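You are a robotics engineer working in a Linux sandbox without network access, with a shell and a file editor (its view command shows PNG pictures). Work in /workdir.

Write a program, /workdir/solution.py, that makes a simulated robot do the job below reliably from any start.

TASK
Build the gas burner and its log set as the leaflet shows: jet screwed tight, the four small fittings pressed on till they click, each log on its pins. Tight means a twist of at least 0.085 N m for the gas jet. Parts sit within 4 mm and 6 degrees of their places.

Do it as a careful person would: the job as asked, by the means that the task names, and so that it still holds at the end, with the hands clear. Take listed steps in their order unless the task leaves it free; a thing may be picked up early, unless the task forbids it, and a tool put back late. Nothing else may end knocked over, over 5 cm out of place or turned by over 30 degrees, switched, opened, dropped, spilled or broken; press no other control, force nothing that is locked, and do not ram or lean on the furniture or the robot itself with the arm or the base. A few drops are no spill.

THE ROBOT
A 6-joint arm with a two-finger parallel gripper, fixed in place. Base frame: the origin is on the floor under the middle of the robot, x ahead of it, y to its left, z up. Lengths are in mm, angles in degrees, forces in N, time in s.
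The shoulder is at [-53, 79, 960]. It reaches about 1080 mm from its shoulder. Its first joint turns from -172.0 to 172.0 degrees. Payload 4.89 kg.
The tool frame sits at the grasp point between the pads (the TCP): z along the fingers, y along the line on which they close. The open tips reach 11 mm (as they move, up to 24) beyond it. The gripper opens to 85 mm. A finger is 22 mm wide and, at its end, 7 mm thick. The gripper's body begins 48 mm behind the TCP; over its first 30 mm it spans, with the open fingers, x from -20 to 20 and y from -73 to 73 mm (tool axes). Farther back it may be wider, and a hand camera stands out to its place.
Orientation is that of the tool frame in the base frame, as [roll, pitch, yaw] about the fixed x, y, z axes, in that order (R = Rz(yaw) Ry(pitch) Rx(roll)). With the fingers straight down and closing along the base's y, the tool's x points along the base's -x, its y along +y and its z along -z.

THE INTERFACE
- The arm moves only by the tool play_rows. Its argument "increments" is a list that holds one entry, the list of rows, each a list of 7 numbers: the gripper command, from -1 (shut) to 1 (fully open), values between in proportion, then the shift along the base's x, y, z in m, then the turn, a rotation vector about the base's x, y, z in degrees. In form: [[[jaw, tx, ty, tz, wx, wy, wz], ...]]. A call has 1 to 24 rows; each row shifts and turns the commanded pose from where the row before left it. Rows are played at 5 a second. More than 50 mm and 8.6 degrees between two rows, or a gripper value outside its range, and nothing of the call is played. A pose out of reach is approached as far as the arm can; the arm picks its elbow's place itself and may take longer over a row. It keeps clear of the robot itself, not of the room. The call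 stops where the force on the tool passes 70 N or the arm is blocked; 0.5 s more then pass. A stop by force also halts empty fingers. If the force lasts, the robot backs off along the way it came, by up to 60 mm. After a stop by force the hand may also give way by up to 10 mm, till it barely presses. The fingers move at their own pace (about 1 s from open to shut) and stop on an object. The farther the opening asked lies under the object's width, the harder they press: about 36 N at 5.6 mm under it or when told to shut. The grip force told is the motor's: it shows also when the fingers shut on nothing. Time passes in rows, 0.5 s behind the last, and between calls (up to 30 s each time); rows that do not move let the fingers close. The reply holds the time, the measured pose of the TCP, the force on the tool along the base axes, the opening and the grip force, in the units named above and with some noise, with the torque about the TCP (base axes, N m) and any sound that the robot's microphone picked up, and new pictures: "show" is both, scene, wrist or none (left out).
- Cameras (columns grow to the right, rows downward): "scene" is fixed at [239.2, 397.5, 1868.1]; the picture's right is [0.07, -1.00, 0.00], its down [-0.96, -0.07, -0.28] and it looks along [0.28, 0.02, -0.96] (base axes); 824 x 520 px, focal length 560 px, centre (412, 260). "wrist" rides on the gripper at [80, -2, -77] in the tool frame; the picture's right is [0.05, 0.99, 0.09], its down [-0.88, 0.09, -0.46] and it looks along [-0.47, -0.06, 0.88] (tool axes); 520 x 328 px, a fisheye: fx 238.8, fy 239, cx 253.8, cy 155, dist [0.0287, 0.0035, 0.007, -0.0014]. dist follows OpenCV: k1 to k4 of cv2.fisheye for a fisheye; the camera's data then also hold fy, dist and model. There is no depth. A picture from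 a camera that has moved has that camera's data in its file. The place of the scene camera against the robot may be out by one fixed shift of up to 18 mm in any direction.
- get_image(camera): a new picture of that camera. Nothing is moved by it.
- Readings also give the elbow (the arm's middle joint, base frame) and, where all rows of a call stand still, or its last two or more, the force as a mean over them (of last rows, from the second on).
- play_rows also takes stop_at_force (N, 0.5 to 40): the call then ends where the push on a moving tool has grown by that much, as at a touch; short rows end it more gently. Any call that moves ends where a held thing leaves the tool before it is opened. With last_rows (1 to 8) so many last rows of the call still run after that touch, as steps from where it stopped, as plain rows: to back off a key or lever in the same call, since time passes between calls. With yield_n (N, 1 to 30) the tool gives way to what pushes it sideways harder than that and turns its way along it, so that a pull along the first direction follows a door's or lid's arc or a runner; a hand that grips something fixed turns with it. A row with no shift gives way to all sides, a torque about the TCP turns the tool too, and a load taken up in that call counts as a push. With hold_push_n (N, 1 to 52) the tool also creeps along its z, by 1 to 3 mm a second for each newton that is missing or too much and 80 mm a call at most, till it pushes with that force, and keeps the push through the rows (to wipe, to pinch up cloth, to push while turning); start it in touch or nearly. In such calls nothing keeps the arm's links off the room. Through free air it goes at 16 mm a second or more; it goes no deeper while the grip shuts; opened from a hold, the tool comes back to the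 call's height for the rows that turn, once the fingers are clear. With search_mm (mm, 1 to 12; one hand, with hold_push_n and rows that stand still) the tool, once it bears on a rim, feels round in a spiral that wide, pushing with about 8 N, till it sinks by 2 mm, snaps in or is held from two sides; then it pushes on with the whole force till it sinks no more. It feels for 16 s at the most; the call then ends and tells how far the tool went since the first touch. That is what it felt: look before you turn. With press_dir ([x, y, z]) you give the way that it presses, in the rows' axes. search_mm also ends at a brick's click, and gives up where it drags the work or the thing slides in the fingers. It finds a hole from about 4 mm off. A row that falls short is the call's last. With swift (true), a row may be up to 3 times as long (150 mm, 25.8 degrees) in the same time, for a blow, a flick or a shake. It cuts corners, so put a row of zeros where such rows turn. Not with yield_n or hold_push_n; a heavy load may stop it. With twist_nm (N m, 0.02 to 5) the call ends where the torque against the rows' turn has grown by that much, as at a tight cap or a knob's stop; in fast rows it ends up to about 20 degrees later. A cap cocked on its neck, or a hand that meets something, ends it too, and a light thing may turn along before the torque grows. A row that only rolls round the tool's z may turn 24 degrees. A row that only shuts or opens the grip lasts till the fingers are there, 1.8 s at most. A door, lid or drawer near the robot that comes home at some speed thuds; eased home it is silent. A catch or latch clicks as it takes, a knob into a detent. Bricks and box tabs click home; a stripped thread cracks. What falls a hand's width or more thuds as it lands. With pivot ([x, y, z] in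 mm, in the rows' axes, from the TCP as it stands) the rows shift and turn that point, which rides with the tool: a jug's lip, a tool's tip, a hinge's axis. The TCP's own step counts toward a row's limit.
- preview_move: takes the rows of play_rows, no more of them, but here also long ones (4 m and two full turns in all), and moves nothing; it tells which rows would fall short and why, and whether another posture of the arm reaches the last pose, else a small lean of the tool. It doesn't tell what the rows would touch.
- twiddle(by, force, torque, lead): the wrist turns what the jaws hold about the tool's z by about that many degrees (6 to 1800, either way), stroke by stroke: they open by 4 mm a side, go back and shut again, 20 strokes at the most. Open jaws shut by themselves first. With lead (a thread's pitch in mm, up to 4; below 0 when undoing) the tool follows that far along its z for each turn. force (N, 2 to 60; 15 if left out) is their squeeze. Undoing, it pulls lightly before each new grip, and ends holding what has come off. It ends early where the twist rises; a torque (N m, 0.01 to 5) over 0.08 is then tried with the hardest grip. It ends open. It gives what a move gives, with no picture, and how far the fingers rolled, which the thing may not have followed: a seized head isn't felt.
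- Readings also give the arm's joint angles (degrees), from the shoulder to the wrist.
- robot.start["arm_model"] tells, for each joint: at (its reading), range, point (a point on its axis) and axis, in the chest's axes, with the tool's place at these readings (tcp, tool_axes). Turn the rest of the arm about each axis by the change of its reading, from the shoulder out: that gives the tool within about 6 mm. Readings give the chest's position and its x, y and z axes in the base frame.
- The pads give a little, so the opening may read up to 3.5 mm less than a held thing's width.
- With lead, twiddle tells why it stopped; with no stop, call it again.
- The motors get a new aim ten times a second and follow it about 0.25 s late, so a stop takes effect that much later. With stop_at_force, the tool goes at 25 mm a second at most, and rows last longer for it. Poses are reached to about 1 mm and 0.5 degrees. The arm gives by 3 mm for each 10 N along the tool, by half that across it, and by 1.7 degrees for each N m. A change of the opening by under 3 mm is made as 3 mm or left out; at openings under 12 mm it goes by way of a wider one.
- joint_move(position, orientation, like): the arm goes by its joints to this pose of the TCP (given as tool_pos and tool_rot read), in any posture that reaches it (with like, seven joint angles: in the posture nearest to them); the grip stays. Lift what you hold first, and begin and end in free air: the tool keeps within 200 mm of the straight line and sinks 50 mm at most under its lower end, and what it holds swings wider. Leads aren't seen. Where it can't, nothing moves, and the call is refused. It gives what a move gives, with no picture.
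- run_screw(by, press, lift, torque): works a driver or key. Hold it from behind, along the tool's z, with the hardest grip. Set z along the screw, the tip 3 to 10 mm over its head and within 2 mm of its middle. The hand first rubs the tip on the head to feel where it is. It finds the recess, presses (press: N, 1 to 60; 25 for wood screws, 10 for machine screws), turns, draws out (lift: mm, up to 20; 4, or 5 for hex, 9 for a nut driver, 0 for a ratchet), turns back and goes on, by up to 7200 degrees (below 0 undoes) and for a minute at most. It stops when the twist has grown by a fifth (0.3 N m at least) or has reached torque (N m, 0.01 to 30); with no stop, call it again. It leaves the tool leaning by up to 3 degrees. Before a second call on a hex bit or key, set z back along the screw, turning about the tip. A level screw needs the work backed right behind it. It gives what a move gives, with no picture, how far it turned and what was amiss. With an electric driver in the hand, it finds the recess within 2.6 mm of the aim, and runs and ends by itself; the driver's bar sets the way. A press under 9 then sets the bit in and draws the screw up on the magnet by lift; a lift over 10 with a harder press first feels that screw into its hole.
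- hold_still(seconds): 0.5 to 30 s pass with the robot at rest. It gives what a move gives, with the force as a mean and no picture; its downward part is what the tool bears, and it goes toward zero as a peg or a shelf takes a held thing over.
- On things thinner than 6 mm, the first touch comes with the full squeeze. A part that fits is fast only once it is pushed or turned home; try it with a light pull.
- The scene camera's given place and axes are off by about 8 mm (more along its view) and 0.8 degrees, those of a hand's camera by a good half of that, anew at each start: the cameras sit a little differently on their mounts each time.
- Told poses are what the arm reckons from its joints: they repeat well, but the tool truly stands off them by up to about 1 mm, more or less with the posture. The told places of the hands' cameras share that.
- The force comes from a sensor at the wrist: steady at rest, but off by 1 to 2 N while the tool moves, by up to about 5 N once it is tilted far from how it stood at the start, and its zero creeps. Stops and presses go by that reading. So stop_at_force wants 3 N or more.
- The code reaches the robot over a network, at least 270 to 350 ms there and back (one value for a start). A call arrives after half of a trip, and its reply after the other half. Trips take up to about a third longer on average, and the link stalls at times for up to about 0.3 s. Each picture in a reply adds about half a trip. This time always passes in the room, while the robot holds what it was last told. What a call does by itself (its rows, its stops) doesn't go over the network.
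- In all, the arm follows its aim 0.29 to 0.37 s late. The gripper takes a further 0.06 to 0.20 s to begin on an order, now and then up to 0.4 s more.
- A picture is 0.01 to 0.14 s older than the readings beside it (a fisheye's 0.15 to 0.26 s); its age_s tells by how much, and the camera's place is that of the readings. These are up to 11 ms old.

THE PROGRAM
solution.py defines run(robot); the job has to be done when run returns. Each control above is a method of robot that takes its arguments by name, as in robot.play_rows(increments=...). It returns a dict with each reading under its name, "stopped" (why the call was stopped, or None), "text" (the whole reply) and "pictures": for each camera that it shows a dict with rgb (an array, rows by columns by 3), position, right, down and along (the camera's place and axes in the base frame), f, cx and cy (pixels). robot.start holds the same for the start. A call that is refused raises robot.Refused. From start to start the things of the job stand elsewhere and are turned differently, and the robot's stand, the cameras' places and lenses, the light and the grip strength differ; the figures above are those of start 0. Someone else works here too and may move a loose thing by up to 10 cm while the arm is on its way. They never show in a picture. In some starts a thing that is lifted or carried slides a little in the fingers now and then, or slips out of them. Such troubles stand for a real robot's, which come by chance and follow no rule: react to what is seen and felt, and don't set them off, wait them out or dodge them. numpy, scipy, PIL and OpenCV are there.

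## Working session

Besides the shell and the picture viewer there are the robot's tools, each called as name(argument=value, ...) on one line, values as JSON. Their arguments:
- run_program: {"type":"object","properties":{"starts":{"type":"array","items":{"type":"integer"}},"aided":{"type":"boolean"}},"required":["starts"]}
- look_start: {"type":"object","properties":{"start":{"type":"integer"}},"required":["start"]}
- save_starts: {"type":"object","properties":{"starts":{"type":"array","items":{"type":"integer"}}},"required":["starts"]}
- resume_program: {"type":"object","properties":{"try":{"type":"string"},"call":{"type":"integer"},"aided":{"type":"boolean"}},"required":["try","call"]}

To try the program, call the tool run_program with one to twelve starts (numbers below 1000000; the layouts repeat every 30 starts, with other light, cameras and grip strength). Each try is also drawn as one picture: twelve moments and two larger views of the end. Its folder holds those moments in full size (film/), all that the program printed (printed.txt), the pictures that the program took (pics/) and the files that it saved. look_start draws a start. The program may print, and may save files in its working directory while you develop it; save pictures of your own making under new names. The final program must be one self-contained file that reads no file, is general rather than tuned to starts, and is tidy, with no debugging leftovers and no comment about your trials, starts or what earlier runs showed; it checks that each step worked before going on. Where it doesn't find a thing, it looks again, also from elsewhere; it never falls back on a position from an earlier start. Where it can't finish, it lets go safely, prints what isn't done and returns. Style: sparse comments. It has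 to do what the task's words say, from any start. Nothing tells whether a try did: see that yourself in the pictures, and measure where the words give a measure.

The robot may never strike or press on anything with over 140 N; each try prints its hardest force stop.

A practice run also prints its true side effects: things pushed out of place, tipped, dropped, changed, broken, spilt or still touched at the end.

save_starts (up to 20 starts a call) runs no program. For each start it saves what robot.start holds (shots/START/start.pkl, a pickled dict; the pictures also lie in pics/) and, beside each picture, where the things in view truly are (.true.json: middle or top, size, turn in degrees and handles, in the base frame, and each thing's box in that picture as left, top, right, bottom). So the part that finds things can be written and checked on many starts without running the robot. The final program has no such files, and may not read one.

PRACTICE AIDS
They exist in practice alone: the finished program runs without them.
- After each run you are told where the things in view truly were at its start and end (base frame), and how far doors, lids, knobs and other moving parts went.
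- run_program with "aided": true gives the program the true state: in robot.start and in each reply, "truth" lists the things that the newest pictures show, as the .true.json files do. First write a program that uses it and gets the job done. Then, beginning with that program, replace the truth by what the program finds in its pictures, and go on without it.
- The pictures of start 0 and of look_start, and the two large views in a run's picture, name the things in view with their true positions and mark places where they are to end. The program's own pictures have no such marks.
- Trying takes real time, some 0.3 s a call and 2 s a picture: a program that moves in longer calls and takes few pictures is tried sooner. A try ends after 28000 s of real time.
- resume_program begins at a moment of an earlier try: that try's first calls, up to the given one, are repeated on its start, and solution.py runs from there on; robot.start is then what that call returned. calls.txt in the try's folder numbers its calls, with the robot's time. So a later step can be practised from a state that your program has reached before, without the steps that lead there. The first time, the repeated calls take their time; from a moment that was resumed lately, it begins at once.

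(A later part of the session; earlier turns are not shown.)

run_program(starts=[212,215,401,399,353,345,344,340,325,347,330,313], aided=true)

```text
start 212: the program ran to its end; ended at 1047 s after 475 calls; force stops 0; side effects: none; picture: runs/063_start212/film.png
truly, at the start (base frame, mm): burner bar middle [621.0, -212.0, 745.0], turned -49.0 degrees; grate bar middle [278.0, -549.0, 770.0], turned -114.0 degrees; grate bar middle [167.0, -612.0, 770.0], turned -167.0 degrees; oak log middle [894.0, -83.0, 755.0], turned -26.0 degrees; ash log middle [738.0, -119.0, 755.0], turned 136.0 degrees; birch log middle [106.0, -766.0, 743.0], turned -167.0 degrees; charred log middle [472.0, -781.0, 743.0], turned -139.0 degrees; birch log middle [331.0, -725.0, 743.0], turned -135.0 degrees; gas jet middle [55.0, -673.0, 740.0], turned 7.0 degrees; pilot hood middle [279.0, -381.0, 739.0], turned 104.0 degrees; spark electrode middle [400.0, -631.0, 739.0], turned -2.0 degrees; flame sensor middle [285.0, -486.0, 738.0], turned 137.0 degrees; igniter button middle [495.0, -630.0, 741.0], turned -89.0 degrees; burner pan middle [506.0, -397.0, 756.0], turned -133.0 degrees
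truly, at the end (base frame, mm): burner bar middle [521.0, -407.0, 776.0], turned -132.0 degrees; grate bar middle [573.0, -350.0, 786.0], turned 48.0 degrees; grate bar middle [466.0, -468.0, 786.0], turned -133.0 degrees; oak log middle [553.0, -439.0, 827.0], turned -132.0 degrees; ash log middle [487.0, -379.0, 827.0], turned -132.0 degrees; birch log middle [467.0, -468.0, 849.0], turned 112.0 degrees; charred log middle [520.0, -408.0, 849.0], turned 137.0 degrees; birch log middle [573.0, -351.0, 849.0], turned 162.0 degrees; pilot hood middle [500.0, -276.0, 769.0], turned 54.0 degrees; spark electrode middle [470.0, -309.0, 771.0], turned -177.0 degrees; flame sensor middle [439.0, -342.0, 773.0], turned -161.0 degrees; igniter button middle [368.0, -420.0, 761.0], turned -100.0 degrees; burner pan middle [506.0, -397.0, 756.0], turned -132.0 degrees; wooden rest middle [661.0, -229.0, 735.0], turned -152.0 degrees; leaflet middle [767.0, -570.0, 863.0], turned -123.0 degrees
gas jet: tightened with 0.26 N m
The burner and its log set are built.

start 215: the program ran to its end; ended at 1045 s after 449 calls; force stops 0; side effects: none; picture: runs/063_start215/film.png
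truly, at the start (base frame, mm): burner bar middle [681.0, 19.0, 759.0], turned 146.0 degrees; grate bar middle [328.0, -330.0, 785.0], turned -114.0 degrees; grate bar middle [300.0, -400.0, 785.0], turned -124.0 degrees; oak log middle [783.0, 66.0, 771.0], turned -51.0 degrees; ash log middle [762.0, 196.0, 771.0], turned -38.0 degrees; birch log middle [357.0, -261.0, 758.0], turned -47.0 degrees; charred log middle [292.0, -538.0, 758.0], turned -74.0 degrees; birch log middle [457.0, -414.0, 758.0], turned 73.0 degrees; gas jet middle [183.0, -446.0, 756.0], turned 139.0 degrees; pilot hood middle [575.0, -569.0, 755.0], turned -44.0 degrees; spark electrode middle [446.0, -82.0, 755.0], turned -58.0 degrees; flame sensor middle [373.0, -476.0, 753.0], turned -141.0 degrees; igniter button middle [603.0, -410.0, 757.0], turned 127.0 degrees; wooden rest middle [708.0, 32.0, 750.0], turned -139.0 degrees; burner pan middle [576.0, -167.0, 771.0], turned -126.0 degrees
truly, at the end (base frame, mm): burner bar middle [591.0, -175.0, 791.0], turned -126.0 degrees; grate bar middle [637.0, -113.0, 801.0], turned -126.0 degrees; grate bar middle [542.0, -242.0, 801.0], turned -126.0 degrees; oak log middle [626.0, -203.0, 843.0], turned -126.0 degrees; ash log middle [554.0, -151.0, 843.0], turned 54.0 degrees; birch log middle [637.0, -113.0, 864.0], turned 169.0 degrees; charred log middle [590.0, -177.0, 864.0], turned -36.0 degrees; birch log middle [543.0, -240.0, 864.0], turned 119.0 degrees; pilot hood middle [556.0, -47.0, 784.0], turned 99.0 degrees; spark electrode middle [529.0, -83.0, 786.0], turned -125.0 degrees; flame sensor middle [503.0, -120.0, 788.0], turned -156.0 degrees; igniter button middle [441.0, -204.0, 777.0], turned 92.0 degrees; burner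 pan middle [575.0, -167.0, 771.0], turned -126.0 degrees; wooden rest middle [708.0, 32.0, 750.0], turned -139.0 degrees; leaflet middle [913.0, -320.0, 879.0], turned -131.0 degrees
gas jet: tightened with 0.32 N m
The burner and its log set are built.

start 401: the program ran to its end; ended at 1098 s after 488 calls; force stops 0; side effects: none; picture: runs/063_start401/film.png
truly, at the start (base frame, mm): burner bar middle [565.0, 397.0, 746.0], turned 29.0 degrees; grate bar middle [700.0, -92.0, 770.0], turned -60.0 degrees; grate bar middle [672.0, -183.0, 770.0], turned -53.0 degrees; oak log middle [598.0, 635.0, 756.0], turned -149.0 degrees; ash log middle [562.0, 505.0, 756.0], turned 28.0 degrees; birch log middle [998.0, -44.0, 743.0], turned -104.0 degrees; charred log middle [679.0, -309.0, 743.0], turned -44.0 degrees; birch log middle [849.0, -181.0, 743.0], turned -50.0 degrees; gas jet middle [795.0, 16.0, 741.0], turned 29.0 degrees; pilot hood middle [968.0, 118.0, 740.0], turned 106.0 degrees; spark electrode middle [678.0, -14.0, 740.0], turned 82.0 degrees; flame sensor middle [848.0, 106.0, 738.0], turned -37.0 degrees; igniter button middle [829.0, -8.0, 742.0], turned 117.0 degrees; burner pan middle [648.0, 193.0, 756.0], turned -127.0 degrees; wooden rest middle [597.0, 413.0, 735.0], turned -60.0 degrees
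truly, at the end (base frame, mm): burner bar middle [664.0, 184.0, 776.0], turned -127.0 degrees; grate bar middle [711.0, 246.0, 786.0], turned -127.0 degrees; grate bar middle [614.0, 119.0, 786.0], turned -127.0 degrees; oak log middle [698.0, 155.0, 828.0], turned 53.0 degrees; ash log middle [626.0, 209.0, 828.0], turned 53.0 degrees; birch log middle [709.0, 245.0, 849.0], turned -12.0 degrees; charred log middle [662.0, 182.0, 849.0], turned -37.0 degrees; birch log middle [614.0, 118.0, 849.0], turned 118.0 degrees; pilot hood middle [631.0, 313.0, 769.0], turned 110.0 degrees; spark electrode middle [603.0, 277.0, 771.0], turned 144.0 degrees; flame sensor middle [576.0, 241.0, 773.0], turned 114.0 degrees; igniter button middle [513.0, 157.0, 762.0], turned 140.0 degrees; burner pan middle [648.0, 193.0, 756.0], turned -127.0 degrees; wooden rest middle [597.0, 413.0, 735.0], turned -60.0 degrees; leaflet middle [939.0, 392.0, 864.0], turned -72.0 degrees
gas jet: tightened with 0.24 N m
The burner and its log set are built.

start 399: the program ran to its end; ended at 1126 s after 504 calls; force stops 0; side effects: none; picture: runs/063_start399/film.png
truly, at the start (base frame, mm): burner bar middle [634.0, -267.0, 763.0], turned 128.0 degrees; grate bar middle [249.0, -287.0, 787.0], turned 138.0 degrees; grate bar middle [191.0, -524.0, 787.0], turned -76.0 degrees; oak log middle [879.0, -64.0, 773.0], turned -66.0 degrees; ash log middle [676.0, -134.0, 773.0], turned -22.0 degrees; birch log middle [63.0, -568.0, 760.0], turned -35.0 degrees; charred log middle [443.0, -773.0, 760.0], turned 126.0 degrees; birch log middle [244.0, -737.0, 760.0], turned -30.0 degrees; gas jet middle [232.0, -406.0, 758.0], turned -159.0 degrees; pilot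 hood middle [168.0, -481.0, 757.0], turned -151.0 degrees; spark electrode middle [290.0, -619.0, 757.0], turned -32.0 degrees; flame sensor middle [118.0, -647.0, 755.0], turned 147.0 degrees; igniter button middle [395.0, -584.0, 759.0], turned -145.0 degrees; wooden rest middle [617.0, -228.0, 752.0], turned -132.0 degrees
truly, at the end (base frame, mm): burner bar middle [459.0, -374.0, 793.0], turned -139.0 degrees; grate bar middle [517.0, -322.0, 803.0], turned -139.0 degrees; grate bar middle [396.0, -427.0, 803.0], turned 41.0 degrees; oak log middle [487.0, -409.0, 845.0], turned 41.0 degrees; ash log middle [428.0, -341.0, 845.0], turned -139.0 degrees; birch log middle [397.0, -427.0, 866.0], turned -74.0 degrees; charred log middle [457.0, -375.0, 866.0], turned -49.0 degrees; birch log middle [517.0, -323.0, 866.0], turned -24.0 degrees; pilot hood middle [453.0, -241.0, 786.0], turned 71.0 degrees; spark electrode middle [419.0, -270.0, 788.0], turned -140.0 degrees; flame sensor middle [385.0, -299.0, 790.0], turned -125.0 degrees; igniter button middle [305.0, -367.0, 779.0], turned 89.0 degrees; burner pan middle [445.0, -362.0, 773.0], turned -139.0 degrees; wooden rest middle [617.0, -228.0, 752.0], turned -132.0 degrees; leaflet middle [734.0, -578.0, 881.0], turned -142.0 degrees
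gas jet: tightened with 0.22 N m
The burner and its log set are built.

start 353: the program ran to its end; ended at 1104 s after 484 calls; force stops 0; side effects: none; picture: runs/063_start353/film.png
truly, at the start (base frame, mm): burner bar middle [247.0, 611.0, 764.0], turned 42.0 degrees; grate bar middle [77.0, 763.0, 788.0], turned -150.0 degrees; grate bar middle [741.0, 566.0, 788.0], turned 51.0 degrees; oak log middle [220.0, 686.0, 773.0], turned 40.0 degrees; ash log middle [721.0, 278.0, 773.0], turned 130.0 degrees; birch log middle [851.0, 121.0, 761.0], turned -122.0 degrees; charred log middle [755.0, 395.0, 761.0], turned 139.0 degrees; birch log middle [876.0, 313.0, 761.0], turned 23.0 degrees; gas jet middle [552.0, 272.0, 758.0], turned 64.0 degrees; pilot hood middle [680.0, 223.0, 758.0], turned 70.0 degrees; spark electrode middle [637.0, 576.0, 757.0], turned 82.0 degrees; flame sensor middle [819.0, 432.0, 756.0], turned 112.0 degrees; igniter button middle [575.0, 679.0, 759.0], turned 13.0 degrees; burner pan middle [475.0, 505.0, 774.0], turned -53.0 degrees; wooden rest middle [295.0, 646.0, 753.0], turned -38.0 degrees
truly, at the end (base frame, mm): burner bar middle [487.0, 518.0, 794.0], turned -53.0 degrees; grate bar middle [537.0, 452.0, 804.0], turned 127.0 degrees; grate bar middle [440.0, 579.0, 804.0], turned 127.0 degrees; oak log middle [525.0, 543.0, 845.0], turned -53.0 degrees; ash log middle [453.0, 489.0, 845.0], turned -53.0 degrees; birch log middle [537.0, 454.0, 867.0], turned 12.0 degrees; charred log middle [489.0, 516.0, 867.0], turned -143.0 degrees; birch log middle [441.0, 578.0, 867.0], turned 62.0 degrees; pilot hood middle [355.0, 521.0, 787.0], turned 157.0 degrees; spark electrode middle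 [382.0, 485.0, 789.0], turned -52.0 degrees; flame sensor middle [409.0, 449.0, 791.0], turned -98.0 degrees; igniter button middle [473.0, 366.0, 779.0], turned 64.0 degrees; burner pan middle [475.0, 505.0, 774.0], turned -53.0 degrees; wooden rest middle [295.0, 646.0, 753.0], turned -38.0 degrees; leaflet middle [683.0, 798.0, 881.0], turned -36.0 degrees
gas jet: tightened with 0.27 N m
The burner and its log set are built.

start 345: the program ran to its end; ended at 1394 s after 621 calls; force stops 0; side effects: none; picture: runs/063_start345/film.png
truly, at the start (base frame, mm): burner bar middle [813.0, 68.0, 764.0], turned -24.0 degrees; grate bar middle [484.0, -315.0, 788.0], turned -113.0 degrees; grate bar middle [438.0, -393.0, 788.0], turned -123.0 degrees; oak log middle [942.0, 85.0, 773.0], turned -19.0 degrees; ash log middle [1004.0, 298.0, 773.0], turned -2.0 degrees; birch log middle [358.0, -540.0, 761.0], turned -114.0 degrees; charred log middle [638.0, -587.0, 761.0], turned 89.0 degrees; birch log middle [572.0, -419.0, 761.0], turned -129.0 degrees; gas jet middle [709.0, -366.0, 758.0], turned -4.0 degrees; pilot hood middle [627.0, -438.0, 758.0], turned -174.0 degrees; spark electrode middle [848.0, -221.0, 757.0], turned 97.0 degrees; flame sensor middle [750.0, -426.0, 756.0], turned -4.0 degrees; igniter button middle [513.0, -131.0, 759.0], turned 40.0 degrees; burner pan middle [713.0, -137.0, 774.0], turned -106.0 degrees; wooden rest middle [816.0, 56.0, 753.0], turned -116.0 degrees
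truly, at the end (base frame, mm): burner bar middle [731.0, -139.0, 794.0], turned -106.0 degrees; grate bar middle [751.0, -65.0, 804.0], turned 75.0 degrees; grate bar middle [709.0, -219.0, 804.0], turned -106.0 degrees; oak log middle [942.0, 85.0, 773.0], turned -19.0 degrees; ash log middle [1004.0, 298.0, 773.0], turned -2.0 degrees; birch log middle [358.0, -540.0, 761.0], turned -114.0 degrees; charred log middle [638.0, -587.0, 761.0], turned 89.0 degrees; birch log middle [572.0, -419.0, 761.0], turned -129.0 degrees; pilot hood middle [652.0, -32.0, 787.0], turned 91.0 degrees; spark electrode middle [640.0, -75.0, 789.0], turned -98.0 degrees; flame sensor middle [628.0, -119.0, 791.0], turned -134.0 degrees; igniter button middle [600.0, -220.0, 779.0], turned 102.0 degrees
gas jet: tightened with 0.28 N m
ash log: the ash log is not to be seen
ash log: the ash log is not to be seen
ash log: the ash log is not to be seen
ash log: the ash log is not to be seen
ash log: the ash log is not to be seen
ash log: the ash log is not to be seen
Stopped: the ash log could not be mounted. Not done: ash log, oak log, birch log, birch log, charred log

start 344: the program ran to its end; ended at 1016 s after 455 calls; force stops 0; side effects: none; picture: runs/063_start344/film.png
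truly, at the start (base frame, mm): burner bar middle [365.0, 673.0, 752.0], turned 44.0 degrees; grate bar middle [849.0, 483.0, 778.0], turned 22.0 degrees; grate bar middle [586.0, 253.0, 778.0], turned 11.0 degrees; oak log middle [162.0, 841.0, 764.0], turned 35.0 degrees; ash log middle [222.0, 719.0, 764.0], turned 57.0 degrees; birch log middle [700.0, 218.0, 751.0], turned 35.0 degrees; charred log middle [828.0, 187.0, 751.0], turned -150.0 degrees; birch log middle [787.0, 364.0, 751.0], turned -50.0 degrees; gas jet middle [594.0, 678.0, 749.0], turned -93.0 degrees; pilot hood middle [719.0, 447.0, 748.0], turned 105.0 degrees; spark electrode middle [655.0, 348.0, 748.0], turned 101.0 degrees; flame sensor middle [378.0, 438.0, 746.0], turned -77.0 degrees; igniter button middle [701.0, 519.0, 750.0], turned -31.0 degrees; burner pan middle [487.0, 533.0, 764.0], turned -47.0 degrees; wooden rest middle [340.0, 729.0, 743.0], turned -20.0 degrees
truly, at the end (base frame, mm): burner bar middle [497.0, 547.0, 784.0], turned -47.0 degrees; grate bar middle [554.0, 487.0, 794.0], turned 134.0 degrees; grate bar middle [445.0, 603.0, 794.0], turned -47.0 degrees; oak log middle [533.0, 576.0, 836.0], turned 133.0 degrees; ash log middle [467.0, 515.0, 836.0], turned 133.0 degrees; birch log middle [554.0, 487.0, 857.0], turned 18.0 degrees; charred log middle [500.0, 546.0, 857.0], turned 43.0 degrees; birch log middle [446.0, 603.0, 857.0], turned 68.0 degrees; pilot hood middle [365.0, 536.0, 777.0], turned 173.0 degrees; spark electrode middle [396.0, 503.0, 779.0], turned -44.0 degrees; flame sensor middle [427.0, 470.0, 781.0], turned -92.0 degrees; igniter button middle [499.0, 394.0, 770.0], turned 40.0 degrees; burner pan middle [487.0, 533.0, 764.0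], turned -47.0 degrees; wooden rest middle [340.0, 728.0, 743.0], turned -20.0 degrees; leaflet middle [729.0, 787.0, 872.0], turned -51.0 degrees
gas jet: tightened with 0.26 N m
flame sensor: the part slipped out of the fingers
The burner and its log set are built.

start 340: the program ran to its end; ended at 1108 s after 471 calls; force stops 0; side effects: none; picture: runs/063_start340/film.png
truly, at the start (base frame, mm): burner bar middle [370.0, 830.0, 757.0], turned 59.0 degrees; grate bar middle [623.0, 268.0, 780.0], turned 55.0 degrees; grate bar middle [632.0, 412.0, 780.0], turned -27.0 degrees; oak log middle [276.0, 836.0, 766.0], turned -114.0 degrees; ash log middle [142.0, 882.0, 766.0], turned -155.0 degrees; birch log middle [801.0, 264.0, 753.0], turned -115.0 degrees; charred log middle [746.0, 512.0, 753.0], turned 121.0 degrees; birch log middle [903.0, 524.0, 753.0], turned -53.0 degrees; gas jet middle [730.0, 700.0, 751.0], turned -30.0 degrees; pilot hood middle [628.0, 693.0, 750.0], turned -23.0 degrees; spark electrode middle [504.0, 371.0, 750.0], turned -83.0 degrees; flame sensor middle [350.0, 502.0, 749.0], turned -158.0 degrees; igniter button middle [454.0, 405.0, 752.0], turned -121.0 degrees
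truly, at the end (base frame, mm): burner bar middle [507.0, 631.0, 787.0], turned -53.0 degrees; grate bar middle [556.0, 565.0, 796.0], turned -53.0 degrees; grate bar middle [461.0, 694.0, 796.0], turned -53.0 degrees; oak log middle [545.0, 656.0, 838.0], turned 127.0 degrees; ash log middle [473.0, 602.0, 838.0], turned 127.0 degrees; birch log middle [556.0, 566.0, 859.0], turned 12.0 degrees; charred log middle [508.0, 629.0, 859.0], turned -143.0 degrees; birch log middle [461.0, 692.0, 859.0], turned -119.0 degrees; pilot hood middle [374.0, 635.0, 780.0], turned -54.0 degrees; spark electrode middle [401.0, 599.0, 782.0], turned -54.0 degrees; flame sensor middle [428.0, 563.0, 784.0], turned -84.0 degrees; igniter button middle [491.0, 479.0, 772.0], turned -71.0 degrees; burner pan middle [494.0, 619.0, 766.0], turned -53.0 degrees; wooden rest middle [358.0, 819.0, 745.0], turned -24.0 degrees; leaflet middle [756.0, 847.0, 874.0], turned -35.0 degrees
gas jet: tightened with 0.25 N m
The burner and its log set are built.

start 325: the program ran to its end; ended at 1256 s after 567 calls; force stops 0; side effects: none; picture: runs/063_start325/film.png
truly, at the start (base frame, mm): burner bar middle [397.0, 752.0, 750.0], turned -135.0 degrees; grate bar middle [632.0, 297.0, 774.0], turned -37.0 degrees; grate bar middle [676.0, 220.0, 774.0], turned -52.0 degrees; oak log middle [216.0, 954.0, 759.0], turned -105.0 degrees; ash log middle [357.0, 803.0, 759.0], turned -135.0 degrees; birch log middle [724.0, 153.0, 747.0], turned 25.0 degrees; charred log middle [799.0, 95.0, 747.0], turned -112.0 degrees; birch log middle [880.0, 392.0, 747.0], turned 116.0 degrees; gas jet middle [529.0, 305.0, 744.0], turned 64.0 degrees; pilot hood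 middle [500.0, 354.0, 744.0], turned -45.0 degrees; spark electrode middle [689.0, 432.0, 743.0], turned -161.0 degrees; flame sensor middle [659.0, 635.0, 742.0], turned -142.0 degrees; igniter button middle [407.0, 486.0, 745.0], turned -114.0 degrees
truly, at the end (base frame, mm): burner bar middle [556.0, 565.0, 780.0], turned -50.0 degrees; grate bar middle [505.0, 624.0, 790.0], turned -49.0 degrees; grate bar middle [609.0, 502.0, 790.0], turned -50.0 degrees; oak log middle [590.0, 593.0, 831.0], turned 130.0 degrees; ash log middle [522.0, 534.0, 831.0], turned 131.0 degrees; birch log middle [608.0, 503.0, 853.0], turned 16.0 degrees; charred log middle [557.0, 564.0, 853.0], turned 40.0 degrees; birch log middle [506.0, 624.0, 853.0], turned 65.0 degrees; pilot hood middle [422.0, 561.0, 773.0], turned 166.0 degrees; spark electrode middle [451.0, 526.0, 775.0], turned -33.0 degrees; flame sensor middle [481.0, 492.0, 777.0], turned 55.0 degrees; igniter button middle [548.0, 412.0, 765.0], turned 47.0 degrees; burner pan middle [543.0, 552.0, 760.0], turned -50.0 degrees; wooden rest middle [368.0, 697.0, 739.0], turned -43.0 degrees; leaflet middle [752.0, 796.0, 868.0], turned -58.0 degrees
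gas jet: tightened with 0.24 N m
flame sensor: the part slipped out of the fingers
The burner and its log set are built.

start 347: the program ran to its end; ended at 1147 s after 525 calls; force stops 0; side effects: none; picture: runs/063_start347/film.png
truly, at the start (base frame, mm): burner bar middle [301.0, 605.0, 749.0], turned 69.0 degrees; grate bar middle [637.0, 267.0, 773.0], turned -34.0 degrees; grate bar middle [736.0, 278.0, 773.0], turned 138.0 degrees; oak log middle [170.0, 732.0, 758.0], turned -146.0 degrees; ash log middle [210.0, 580.0, 758.0], turned -118.0 degrees; birch log middle [858.0, 520.0, 746.0], turned -19.0 degrees; charred log middle [787.0, 91.0, 746.0], turned 134.0 degrees; birch log middle [864.0, 254.0, 746.0], turned 119.0 degrees; gas jet middle [742.0, 525.0, 743.0], turned 74.0 degrees; pilot hood middle [570.0, 284.0, 743.0], turned -50.0 degrees; spark electrode middle [599.0, 614.0, 742.0], turned 52.0 degrees; flame sensor middle [686.0, 414.0, 741.0], turned 9.0 degrees; igniter button middle [521.0, 279.0, 744.0], turned -105.0 degrees
truly, at the end (base frame, mm): burner bar middle [492.0, 503.0, 779.0], turned -37.0 degrees; grate bar middle [430.0, 548.0, 789.0], turned 144.0 degrees; grate bar middle [558.0, 453.0, 789.0], turned 144.0 degrees; oak log middle [521.0, 538.0, 830.0], turned -37.0 degrees; ash log middle [467.0, 465.0, 830.0], turned -36.0 degrees; birch log middle [431.0, 549.0, 852.0], turned -102.0 degrees; charred log middle [494.0, 502.0, 852.0], turned 54.0 degrees; birch log middle [558.0, 454.0, 852.0], turned -152.0 degrees; pilot hood middle [364.0, 468.0, 772.0], turned 152.0 degrees; spark electrode middle [400.0, 441.0, 774.0], turned -66.0 degrees; flame sensor middle [436.0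, 415.0, 776.0], turned -66.0 degrees; igniter button middle [520.0, 352.0, 765.0], turned -124.0 degrees; burner pan middle [483.0, 487.0, 759.0], turned -36.0 degrees; wooden rest middle [302.0, 591.0, 738.0], turned -37.0 degrees; leaflet middle [595.0, 823.0, 867.0], turned -46.0 degrees
gas jet: tightened with 0.32 N m
The burner and its log set are built.

start 330: the program ran to its end; ended at 1307 s after 427 calls; force stops 0; side effects: none; picture: runs/063_start330/film.png
truly, at the start (base frame, mm): burner bar middle [358.0, 583.0, 753.0], turned 38.0 degrees; grate bar middle [644.0, 172.0, 777.0], turned -55.0 degrees; grate bar middle [684.0, 84.0, 777.0], turned 147.0 degrees; oak log middle [347.0, 880.0, 763.0], turned 57.0 degrees; ash log middle [300.0, 670.0, 763.0], turned -119.0 degrees; birch log middle [758.0, 82.0, 750.0], turned -135.0 degrees; charred log middle [733.0, 479.0, 750.0], turned 140.0 degrees; birch log middle [863.0, 312.0, 750.0], turned -46.0 degrees; gas jet middle [510.0, 183.0, 748.0], turned 144.0 degrees; pilot hood middle [882.0, 36.0, 747.0], turned 69.0 degrees; spark electrode middle [790.0, 294.0, 747.0], turned -168.0 degrees; flame sensor middle [486.0, 270.0, 745.0], turned -173.0 degrees; igniter button middle [564.0, 219.0, 749.0], turned -146.0 degrees; burner pan middle [541.0, 431.0, 763.0], turned -52.0 degrees
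truly, at the end (base frame, mm): burner bar middle [171.0, 831.0, 747.0], turned 60.0 degrees; grate bar middle [644.0, 172.0, 777.0], turned -55.0 degrees; grate bar middle [684.0, 84.0, 777.0], turned 147.0 degrees; oak log middle [347.0, 880.0, 763.0], turned 57.0 degrees; ash log middle [300.0, 670.0, 763.0], turned -119.0 degrees; birch log middle [758.0, 82.0, 750.0], turned -135.0 degrees; birch log middle [863.0, 312.0, 750.0], turned -46.0 degrees; gas jet middle [480.0, 539.0, 773.0], turned 8.0 degrees; pilot hood middle [882.0, 36.0, 747.0], turned 69.0 degrees; flame sensor middle [486.0, 268.0, 745.0], turned -120.0 degrees; burner pan middle [541.0, 432.0, 765.0], turned -52.0 degrees; wooden rest middle [393.0, 567.0, 742.0], turned -38.0 degrees; leaflet middle [828.0, 665.0, 871.0], turned -56.0 degrees
gas jet: it does not come tight
gas jet: the part slipped out of the fingers
gas jet: the gas jet is not to be seen
gas jet: the gas jet is not to be seen
gas jet: the gas jet could not be taken
gas jet: the part slipped out of the fingers
Stopped: the gas jet could not be mounted. Not done: gas jet, burner bar, pilot hood, spark electrode, flame sensor, igniter button, grate bar, grate bar, ash log, oak log, birch log, birch log, charred log

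start 313: the program ran to its end; ended at 1058 s after 440 calls; force stops 0; side effects: none; picture: runs/063_start313/film.png
truly, at the start (base frame, mm): burner bar middle [414.0, 654.0, 746.0], turned 40.0 degrees; grate bar middle [826.0, 402.0, 770.0], turned 59.0 degrees; grate bar middle [685.0, 131.0, 770.0], turned -63.0 degrees; oak log middle [346.0, 740.0, 756.0], turned 41.0 degrees; ash log middle [259.0, 877.0, 756.0], turned -28.0 degrees; birch log middle [801.0, 221.0, 743.0], turned 148.0 degrees; charred log middle [721.0, 51.0, 743.0], turned -8.0 degrees; birch log middle [856.0, 261.0, 743.0], turned -50.0 degrees; gas jet middle [584.0, 152.0, 741.0], turned -81.0 degrees; pilot hood middle [703.0, 351.0, 740.0], turned 34.0 degrees; spark electrode middle [820.0, 73.0, 740.0], turned -14.0 degrees; flame sensor middle [446.0, 273.0, 738.0], turned -65.0 degrees; igniter button middle [614.0, 286.0, 742.0], turned 59.0 degrees; burner pan middle [521.0, 469.0, 756.0], turned -51.0 degrees; wooden rest middle [430.0, 685.0, 735.0], turned -42.0 degrees
truly, at the end (base frame, mm): burner bar middle [533.0, 481.0, 776.0], turned -51.0 degrees; grate bar middle [484.0, 542.0, 786.0], turned 129.0 degrees; grate bar middle [585.0, 418.0, 786.0], turned 129.0 degrees; oak log middle [570.0, 508.0, 828.0], turned 129.0 degrees; ash log middle [500.0, 452.0, 828.0], turned 129.0 degrees; birch log middle [484.0, 542.0, 849.0], turned 64.0 degrees; charred log middle [535.0, 480.0, 849.0], turned 39.0 degrees; birch log middle [584.0, 419.0, 849.0], turned 14.0 degrees; pilot hood middle [400.0, 480.0, 769.0], turned 145.0 degrees; spark electrode middle [428.0, 445.0, 771.0], turned -98.0 degrees; flame sensor middle [457.0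, 410.0, 773.0], turned -93.0 degrees; igniter button middle [523.0, 329.0, 762.0], turned 168.0 degrees; burner pan middle [521.0, 469.0, 756.0], turned -51.0 degrees; wooden rest middle [430.0, 685.0, 735.0], turned -42.0 degrees; leaflet middle [697.0, 740.0, 864.0], turned -49.0 degrees
gas jet: tightened with 0.31 N m
The burner and its log set are built.
```

```bash
cd /workdir && dev/sum.sh 063 | cut -c1-400; head -90 runs/063_start330/notes.txt | cut -c1-220
```

```text
== 063_start212 ga bu pi sp f fl ig gr gr (spot@328 0.39) (spot@335 0.4) (spot@337 0.36) as (last@368 0.15) (reg@385 0.64) oa bi bi ch JUDGE ok 1.80
== 063_start215 (meas@44 0.38) ga bu pi sp f fl ig gr.43 gr.53 gr.49 as oa.71 bi bi ch JUDGE ok 1.88
== 063_start313 ga bu pi f sp fl ig gr gr as oa bi bi ch JUDGE ok 1.50
== 063_start325 ga bu pi f sp f <246 stopped in row 4: the held thing left the tool; the comman>
   [246 flame sensor the part slipped out of the fingers] (spot@250 0.0) f fl ig gr gr as oa bi bi ch JUDGE ok 1.44
== 063_start330
   [57 gas jet it does not come tight] (spot@61 0.49) (spot@68 0.46) (spot@70 0.29) (spot@77 0.38) (spot@79 0.29) (spot@87 0.36) (spot@89 0.47)
   [89 in the way burner bar] f (spot@115 0.35) (spot@124 0.46) f <133 stopped in row 4: the held thing left the tool; the comman>
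   [133 gas jet the part slipped out of the fingers] (spot@137 0.46) (spot@145 0.4) (spot@147 0.35)
   [147 mistaken gas jet pilot hood]
   [150 mistaken gas jet pilot hood] (spot@153 0.31) (spot@160 0.42) (spot@162 0.35) f (last@165 0.34) (meas@171 0.1) (spot@179 0.33) (spot@186 0.53) (spot@188 0.5) (spot@202 0.52) (spot@211 0.54) (spot@226 0.53) (spot@237 0.41) (spot@244 0.38) (spot@246 0.36)
   [246 mistaken gas jet pilot hood]
   [250 mistaken gas jet pilot hood] (spot@254 0.33)
   [254 mistaken gas jet pilot hood]
   [258 mistaken gas jet pilot hood]
   [258 gas jet the gas jet is not to be seen] (spot@264 0.31) (spot@272 0.35) (spot@274 0.28) (spot@281 0.38) (spot@283 0.34)
   [283 mistaken gas jet pilot hood]
   [286 mistaken gas jet pilot hood] (spot@289 0.37)
   [289 mistaken gas jet pilot hood]
   [289 gas jet the gas jet is not to be seen]
   [294 mistaken gas jet pilot hood] (spot@297 0.36)
   [297 mistaken gas jet pilot hood]
   [300 mistaken gas jet pilot hood] (spot@303 0.38) RAKE@303 (spot@311 0.35) (spot@320 0.39) (spot@333 0.44) (spot@345 0.41) (spot@355 0.4) (spot@366 0.43) (spot@377 0.44) (spot@387 0.39)
   [396 gas jet the gas jet could not be taken] (spot@400 0.41) (spot@411 0.42) f <423 stopped in row 3: the held thing left the tool; the comman>
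   [423 gas jet the part slipped out of the fingers]
   [427 [('burner bar', np.float64(544.5), 112.0, 1), ('pilot hood', np.float64(617.9), 0, 89), ('spark electr]
== 063_start340 f ga f bu pi sp fl ig gr.50 gr as oa RAKE@391 bi bi ch JUDGE ok 1.87
== 063_start344 ga bu pi sp <194 stopped in row 4: the held thing left the tool; the comman>
   [194 flame sensor the part slipped out of the fingers] fl ig gr gr as oa (spot@388 0.53) bi bi ch JUDGE ok 1.59
== 063_start345 ga bu pi sp f fl ig (meas@319 0.51) gr gr
   [399 ash log the ash log is not to be seen]
   [443 ash log the ash log is not to be seen]
   [487 ash log the ash log is not to be seen]
   [531 ash log the ash log is not to be seen]
   [575 ash log the ash log is not to be seen]
   [619 ash log the ash log is not to be seen]
   [621 [('ash log', np.float64(537.2), 76.0, 0), ('oak log', np.float64(301.5), 87.0, 0), ('birch log', np.fl]
== 063_start347 ga bu pi f sp f fl ig gr gr as oa bi (last@458 0.00) (spot@460 0.0) bi ch JUDGE ok 2.26
== 063_start353 ga bu pi f sp f fl ig gr gr as oa bi (last@429 0.00) (spot@431 0.17) bi ch JUDGE ok 1.78
== 063_start399 ga bu
   [104 in the way grate bar] f pi sp f fl ig gr gr as oa bi bi ch JUDGE ok 1.99
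== 063_start401 ga f bu f pi sp f fl ig gr gr as oa bi bi ch JUDGE ok 1.60
[27 60s cpu5] pan [541.46 430.81 738.12] 0.90 mount [-1.14 -0.2  10.83] [-0.29  0.35 -0.11]
[27 60s cpu8] oak log 0.70 off [ 0.6 -1.1 -0.3] yaw 57.0 tilt 0
[27 60s cpu9] ash log 0.98 off [ 0.1 -0.  -0.3] yaw -119.0 tilt 0
[27 60s cpu13] burner bar 0.98 off [ 0.2 -0.7 -0.6] yaw 38.0 tilt 0
[27 60s cpu14] grate bar 1.04 off [ 0.1 -1.2 -0.2] yaw -55.0 tilt 0
[27 60s cpu15] grate bar 1.02 off [ 0.4 -0.8 -0.1] yaw 147.0 tilt 0
[27 60s cpu16] birch log 0.99 off [-0.1 -1.1  0.2] yaw -46.0 tilt 0
[27 60s cpu16] birch log 0.96 off [ 0.7 -1.2  0.2] yaw -135.0 tilt 0
[27 60s cpu17] charred log 1.18 off [ 0.3 -0.9  0.2] yaw 140.0 tilt 0
[27 60s cpu18] igniter button 0.68 off [-0.2 -0.7 -0.3] yaw -146.0 tilt 0
[27 60s cpu19] flame sensor 1.23 off [-0.3 -0.6 -0.1] yaw -173.0 tilt 101
[27 60s cpu21] pilot hood 1.20 off [ 0.4 -0.9 -0.3] yaw 69.0 tilt 89
[27 60s cpu23] spark electrode 0.90 off [-0.2 -1.1 -0.5] yaw -168.0 tilt 90
[27 60s cpu23] gas jet 1.09 off [ 0.7  0.1 -0.4] yaw 144.0 tilt 0
[27 60s cpu24] wooden rest 0.41 off [0.3 0.1 0.1] yaw -49.0 tilt 0
[27 60s cpu24] snapshot 
[29 85s cpu26] spot gas jet 0.81 off [-0.2 -0.6 -0.4] yaw 142.0 tilt 0
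[31 88s cpu27] spot gas jet 1.10 off [-0.1 -0.5 -0.4] yaw 142.0 tilt 0
[31 88s cpu32] plan gas jet 0.07 [   2.  362.  765.    0.   90. -168.] [ 41. 570. 787.  -0.  90.   3.]
[34 99s cpu32] last look 0.94 [0.08 0.44 0.  ] off [-0.1 -0.1 -0.4] yaw 142.0 tilt 0
[37 105s cpu32] gripped 18.00 [-0.7  0.3  0.2] [-0.05 -0.1   0.37]
[38 107s cpu32] lifted 18.00 [-0.1  0.2 -0.1] [-0.02 -0.01  0.  ]
[41 116s cpu32] register [-0.17  0.17 -0.1 ] [ 0.    0.   -0.02] 0.83
[41 116s cpu32] measure 4 [0.82 0.36 5.23] [-0.06  0.66 -0.07] 0.90 off [-0.5 -0.6  1.3] yaw 8.0 tilt 3
[42 118s cpu32] aligned 5.44 [-0.21  0.05 -0.33] [-0.25 -0.24 -0.01]
[43 118s cpu32] register [ 0.21  0.01 -0.08] [ 0.    0.   -0.01] 0.86
[43 118s cpu32] measure 4 [-0.06 -0.19 -0.33] [ 0.04  0.09 -0.  ] 0.94 off [-0.2 -0.8  1.7] yaw 8.0 tilt 2
[44 120s cpu32] aligned 0.28 [-0.16 -0.26 -0.03] [ 0.18 -0.04  0.01]
[45 122s cpu32] snapshot 
[46 122s cpu32] register [-0.08 -0.06 -0.05] [ 0.   -0.    0.02] 0.81
[46 122s cpu32] measure 4 [0.02 0.09 0.12] [-0.05  0.06  0.07] 0.98 off [-0.4 -0.9  0.7] yaw 8.0 tilt 2
[46 122s cpu32] aligned 0.30 [-0.18 -0.22  0.1 ] [0.19 0.04 0.  ]
[46 122s cpu32] try 0 0
[48 125s cpu32]    > play_rows stopped in row 6: TOUCH {} [-0.6, 0.2, 0.1] 18.00
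[48 125s cpu32] ease 5.10 [ 0.   0.4 -0.5] [-0.06  0.02  0.01]
[49 127s cpu32] ease 5.10 [-3.  -1.5  2.5] [-0.07  0.06  0.  ]
[50 128s cpu32] ease 5.10 [-0.8 -3.9  6.5] [-0.07  0.09  0.02]
[51 130s cpu32] ease 5.10 [-1.4 -1.1  6.1] [-0.09  0.05  0.01]
[53 200s cpu32]    > twiddle  {'fingers rolled': 870.0, 'strokes': 6} [0.0, 0.5, 0.8] 28.10
[54 233s cpu32]    > twiddle the twist at the wrist rose to the torque asked for {'fingers rolled': 210.0, 'strokes': 4} [-0.4, 0.3, 0.0] 18.40
[57 239s cpu32] TROUBLE gas jet it does not come tight
[61 244s cpu34] spot gas jet 0.49 off [-1.5 -1.2 -7. ] yaw 9.0 tilt 0
[68 261s cpu41] spot gas jet 0.46 off [-179.9  -33.6  -23. ] yaw 9.0 tilt 0
[70 272s cpu42] spot gas jet 0.29 off [-185.   -35.1  -23. ] yaw 9.0 tilt 0
[77 291s cpu50] spot gas jet 0.38 off [-76.5  54.4 -23. ] yaw 9.0 tilt 0
[79 302s cpu52] spot gas jet 0.29 off [-74.8  57.  -22.4] yaw 9.0 tilt 0
[87 327s cpu59] spot gas jet 0.36 off [-75.   57.  -22.4] yaw 9.0 tilt 0
[89 337s cpu61] spot gas jet 0.47 off [-74.3  56.4 -22.4] yaw 9.0 tilt 0
[89 337s cpu67] TROUBLE in the way burner bar
[96 361s cpu70] spot burner bar 0.88 off [-0.  -0.8  0.2] yaw 38.0 tilt 0
[96 361s cpu71] fetch burner bar 8 3.18 [ 51. 557. 774.  -0.  90.  13.] [172.85 833.23 738.12]
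[100 375s cpu71] last look 0.91 [-0.47  0.34  0.  ] off [-0.5 -0.4  0.2] yaw 38.0 tilt 0
[104 383s cpu71] gripped 26.00 [0.2 0.7 0.1] [ 0.23 -0.23  0.06]
[105 384s cpu71] lifted 26.00 [-0.3  0.2 -2.5] [-0.01 -0.07  0.02]
[107 389s cpu71] measure 4 [-0.29  0.3   0.05] [ 0.02  0.29 -0.16] 0.86 off [ 0.7 -0.3  0.1] yaw 60.0 tilt 0
[111 396s cpu71] put -0.99 [-0.2  0.   0.5]
[115 404s cpu74] spot gas jet 0.35 off [-92.8  81.9 -23. ] yaw 9.0 tilt 0
[122 423s cpu87] spot gas jet 0.55 off [-1.8  0.4 -7. ] yaw 9.0 tilt 0
[124 439s cpu88] spot gas jet 0.46 off [ 1.9  0.8 -7. ] yaw 9.0 tilt 0
[124 439s cpu94] fetch gas jet 8 14.48 [  42.  769.  785.  -41.   93. -168.] [461.46 690.81 738.12]
[128 458s cpu94] last look 0.60 [-0.07  0.98 -0.  ] off [ 1.8  1.8 -7. ] yaw 9.0 tilt 0
[132 465s cpu94] gripped 20.10 [ 1.8 -3.6 -2.1] [ 0.87 -0.95 -0.03]
[133 467s cpu94]    > play_rows stopped in row 4: the held thing left the tool; the commanded pose is now the measured one {} [0.7, -1.5, -2.5] 0.00
[133 467s cpu94] TROUBLE gas jet the part slipped out of the fingers
[137 475s cpu95] spot gas jet 0.46 off [-0.5 -1.8 -6.4] yaw 9.0 tilt 0
[145 500s cpu103] spot gas jet 0.40 off [-179.8  -33.1  -23. ] yaw 9.0 tilt 0
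[147 511s cpu106] spot gas jet 0.35 off [-180.   -33.4  -23. ] yaw 9.0 tilt 0
[147 511s cpu109] TROUBLE mistaken gas jet pilot hood
[150 527s cpu111] spot gas jet 0.81 off [ 407.2 -495.3  -23. ] yaw 9.0 tilt 0
[150 527s cpu113] TROUBLE mistaken gas jet pilot hood
[153 540s cpu116] spot gas jet 0.31 off [-184.2  -35.   -23. ] yaw 9.0 tilt 0
[160 559s cpu124] spot gas jet 0.42 off [-95.9  77.6 -23. ] yaw 9.0 tilt 0
[162 570s cpu127] spot gas jet 0.35 off [-96.2  81.7 -22.4] yaw 9.0 tilt 0
[162 570s cpu134] fetch gas jet 8 4.79 [ 60. 634. 767.  -8. 114. -70.] [461.46 690.81 738.12]
[165 586s cpu134] last look 0.34 [-0.34 -2.83 -0.  ] off [-96.5  78.9 -22.4] yaw 9.0 tilt 0
[168 593s cpu134] gripped 16.00 [0.  0.  0.9] [ 0.38 -0.35  0.11]
[169 594s cpu134] lifted 16.00 [ 0.   0.3 -1. ] [-0.06 -0.01  0.03]
[171 598s cpu135] measure 100 [-0.07 -0.03 -0.26] [ 0.   -0.03  0.  ] 0.10 off [-18.7 153.5   8.4] yaw 9.0 tilt 0
[175 606s cpu135]    > play_rows stopped in row 6: TOUCH {} [0.1, 0.1, 1.0] 16.00
[175 606s cpu135] put 0.20 [0.1 0.1 1. ]
[179 612s cpu137] spot gas jet 0.33 off [  8.5 139.5 -22.4] yaw 9.0 tilt 0
[186 630s cpu148] spot gas jet 0.53 off [ 1.4 -0.3 -7. ] yaw 9.0 tilt 0
[188 643s cpu149] spot gas jet 0.50 off [-1.2  0.7 -6.4] yaw 9.0 tilt 0
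[188 643s cpu153] plan gas jet 1.47 [ 41. 569. 781.   0.  90. -56.] [ 41. 570. 787.   0.  90. 123.]
[191 654s cpu153] last look 0.74 [-0.23  3.61  0.  ] off [-1.4  4.3 -6.4] yaw 9.0 tilt 0
[198 665s cpu153] gripped 24.00 [4.  1.3 0.4] [0.83 1.11 0.17]
[202 671s cpu154] spot gas jet 0.52 off [-0.6 -1.3 -6.4] yaw 9.0 tilt 0
[202 671s cpu158] plan gas jet 1.46 [ 41. 568. 781.   0.  90. -58.] [ 41. 570. 787.   0.  90. 123.]
[205 680s cpu158] last look 0.56 [-0.34 -0.16  0.  ] off [-1.  -1.5 -6.4] yaw 9.0 tilt 0
[207 685s cpu158] gripped 24.00 [2.2 0.8 0.9] [ 1.07  0.49 -0.12]
```

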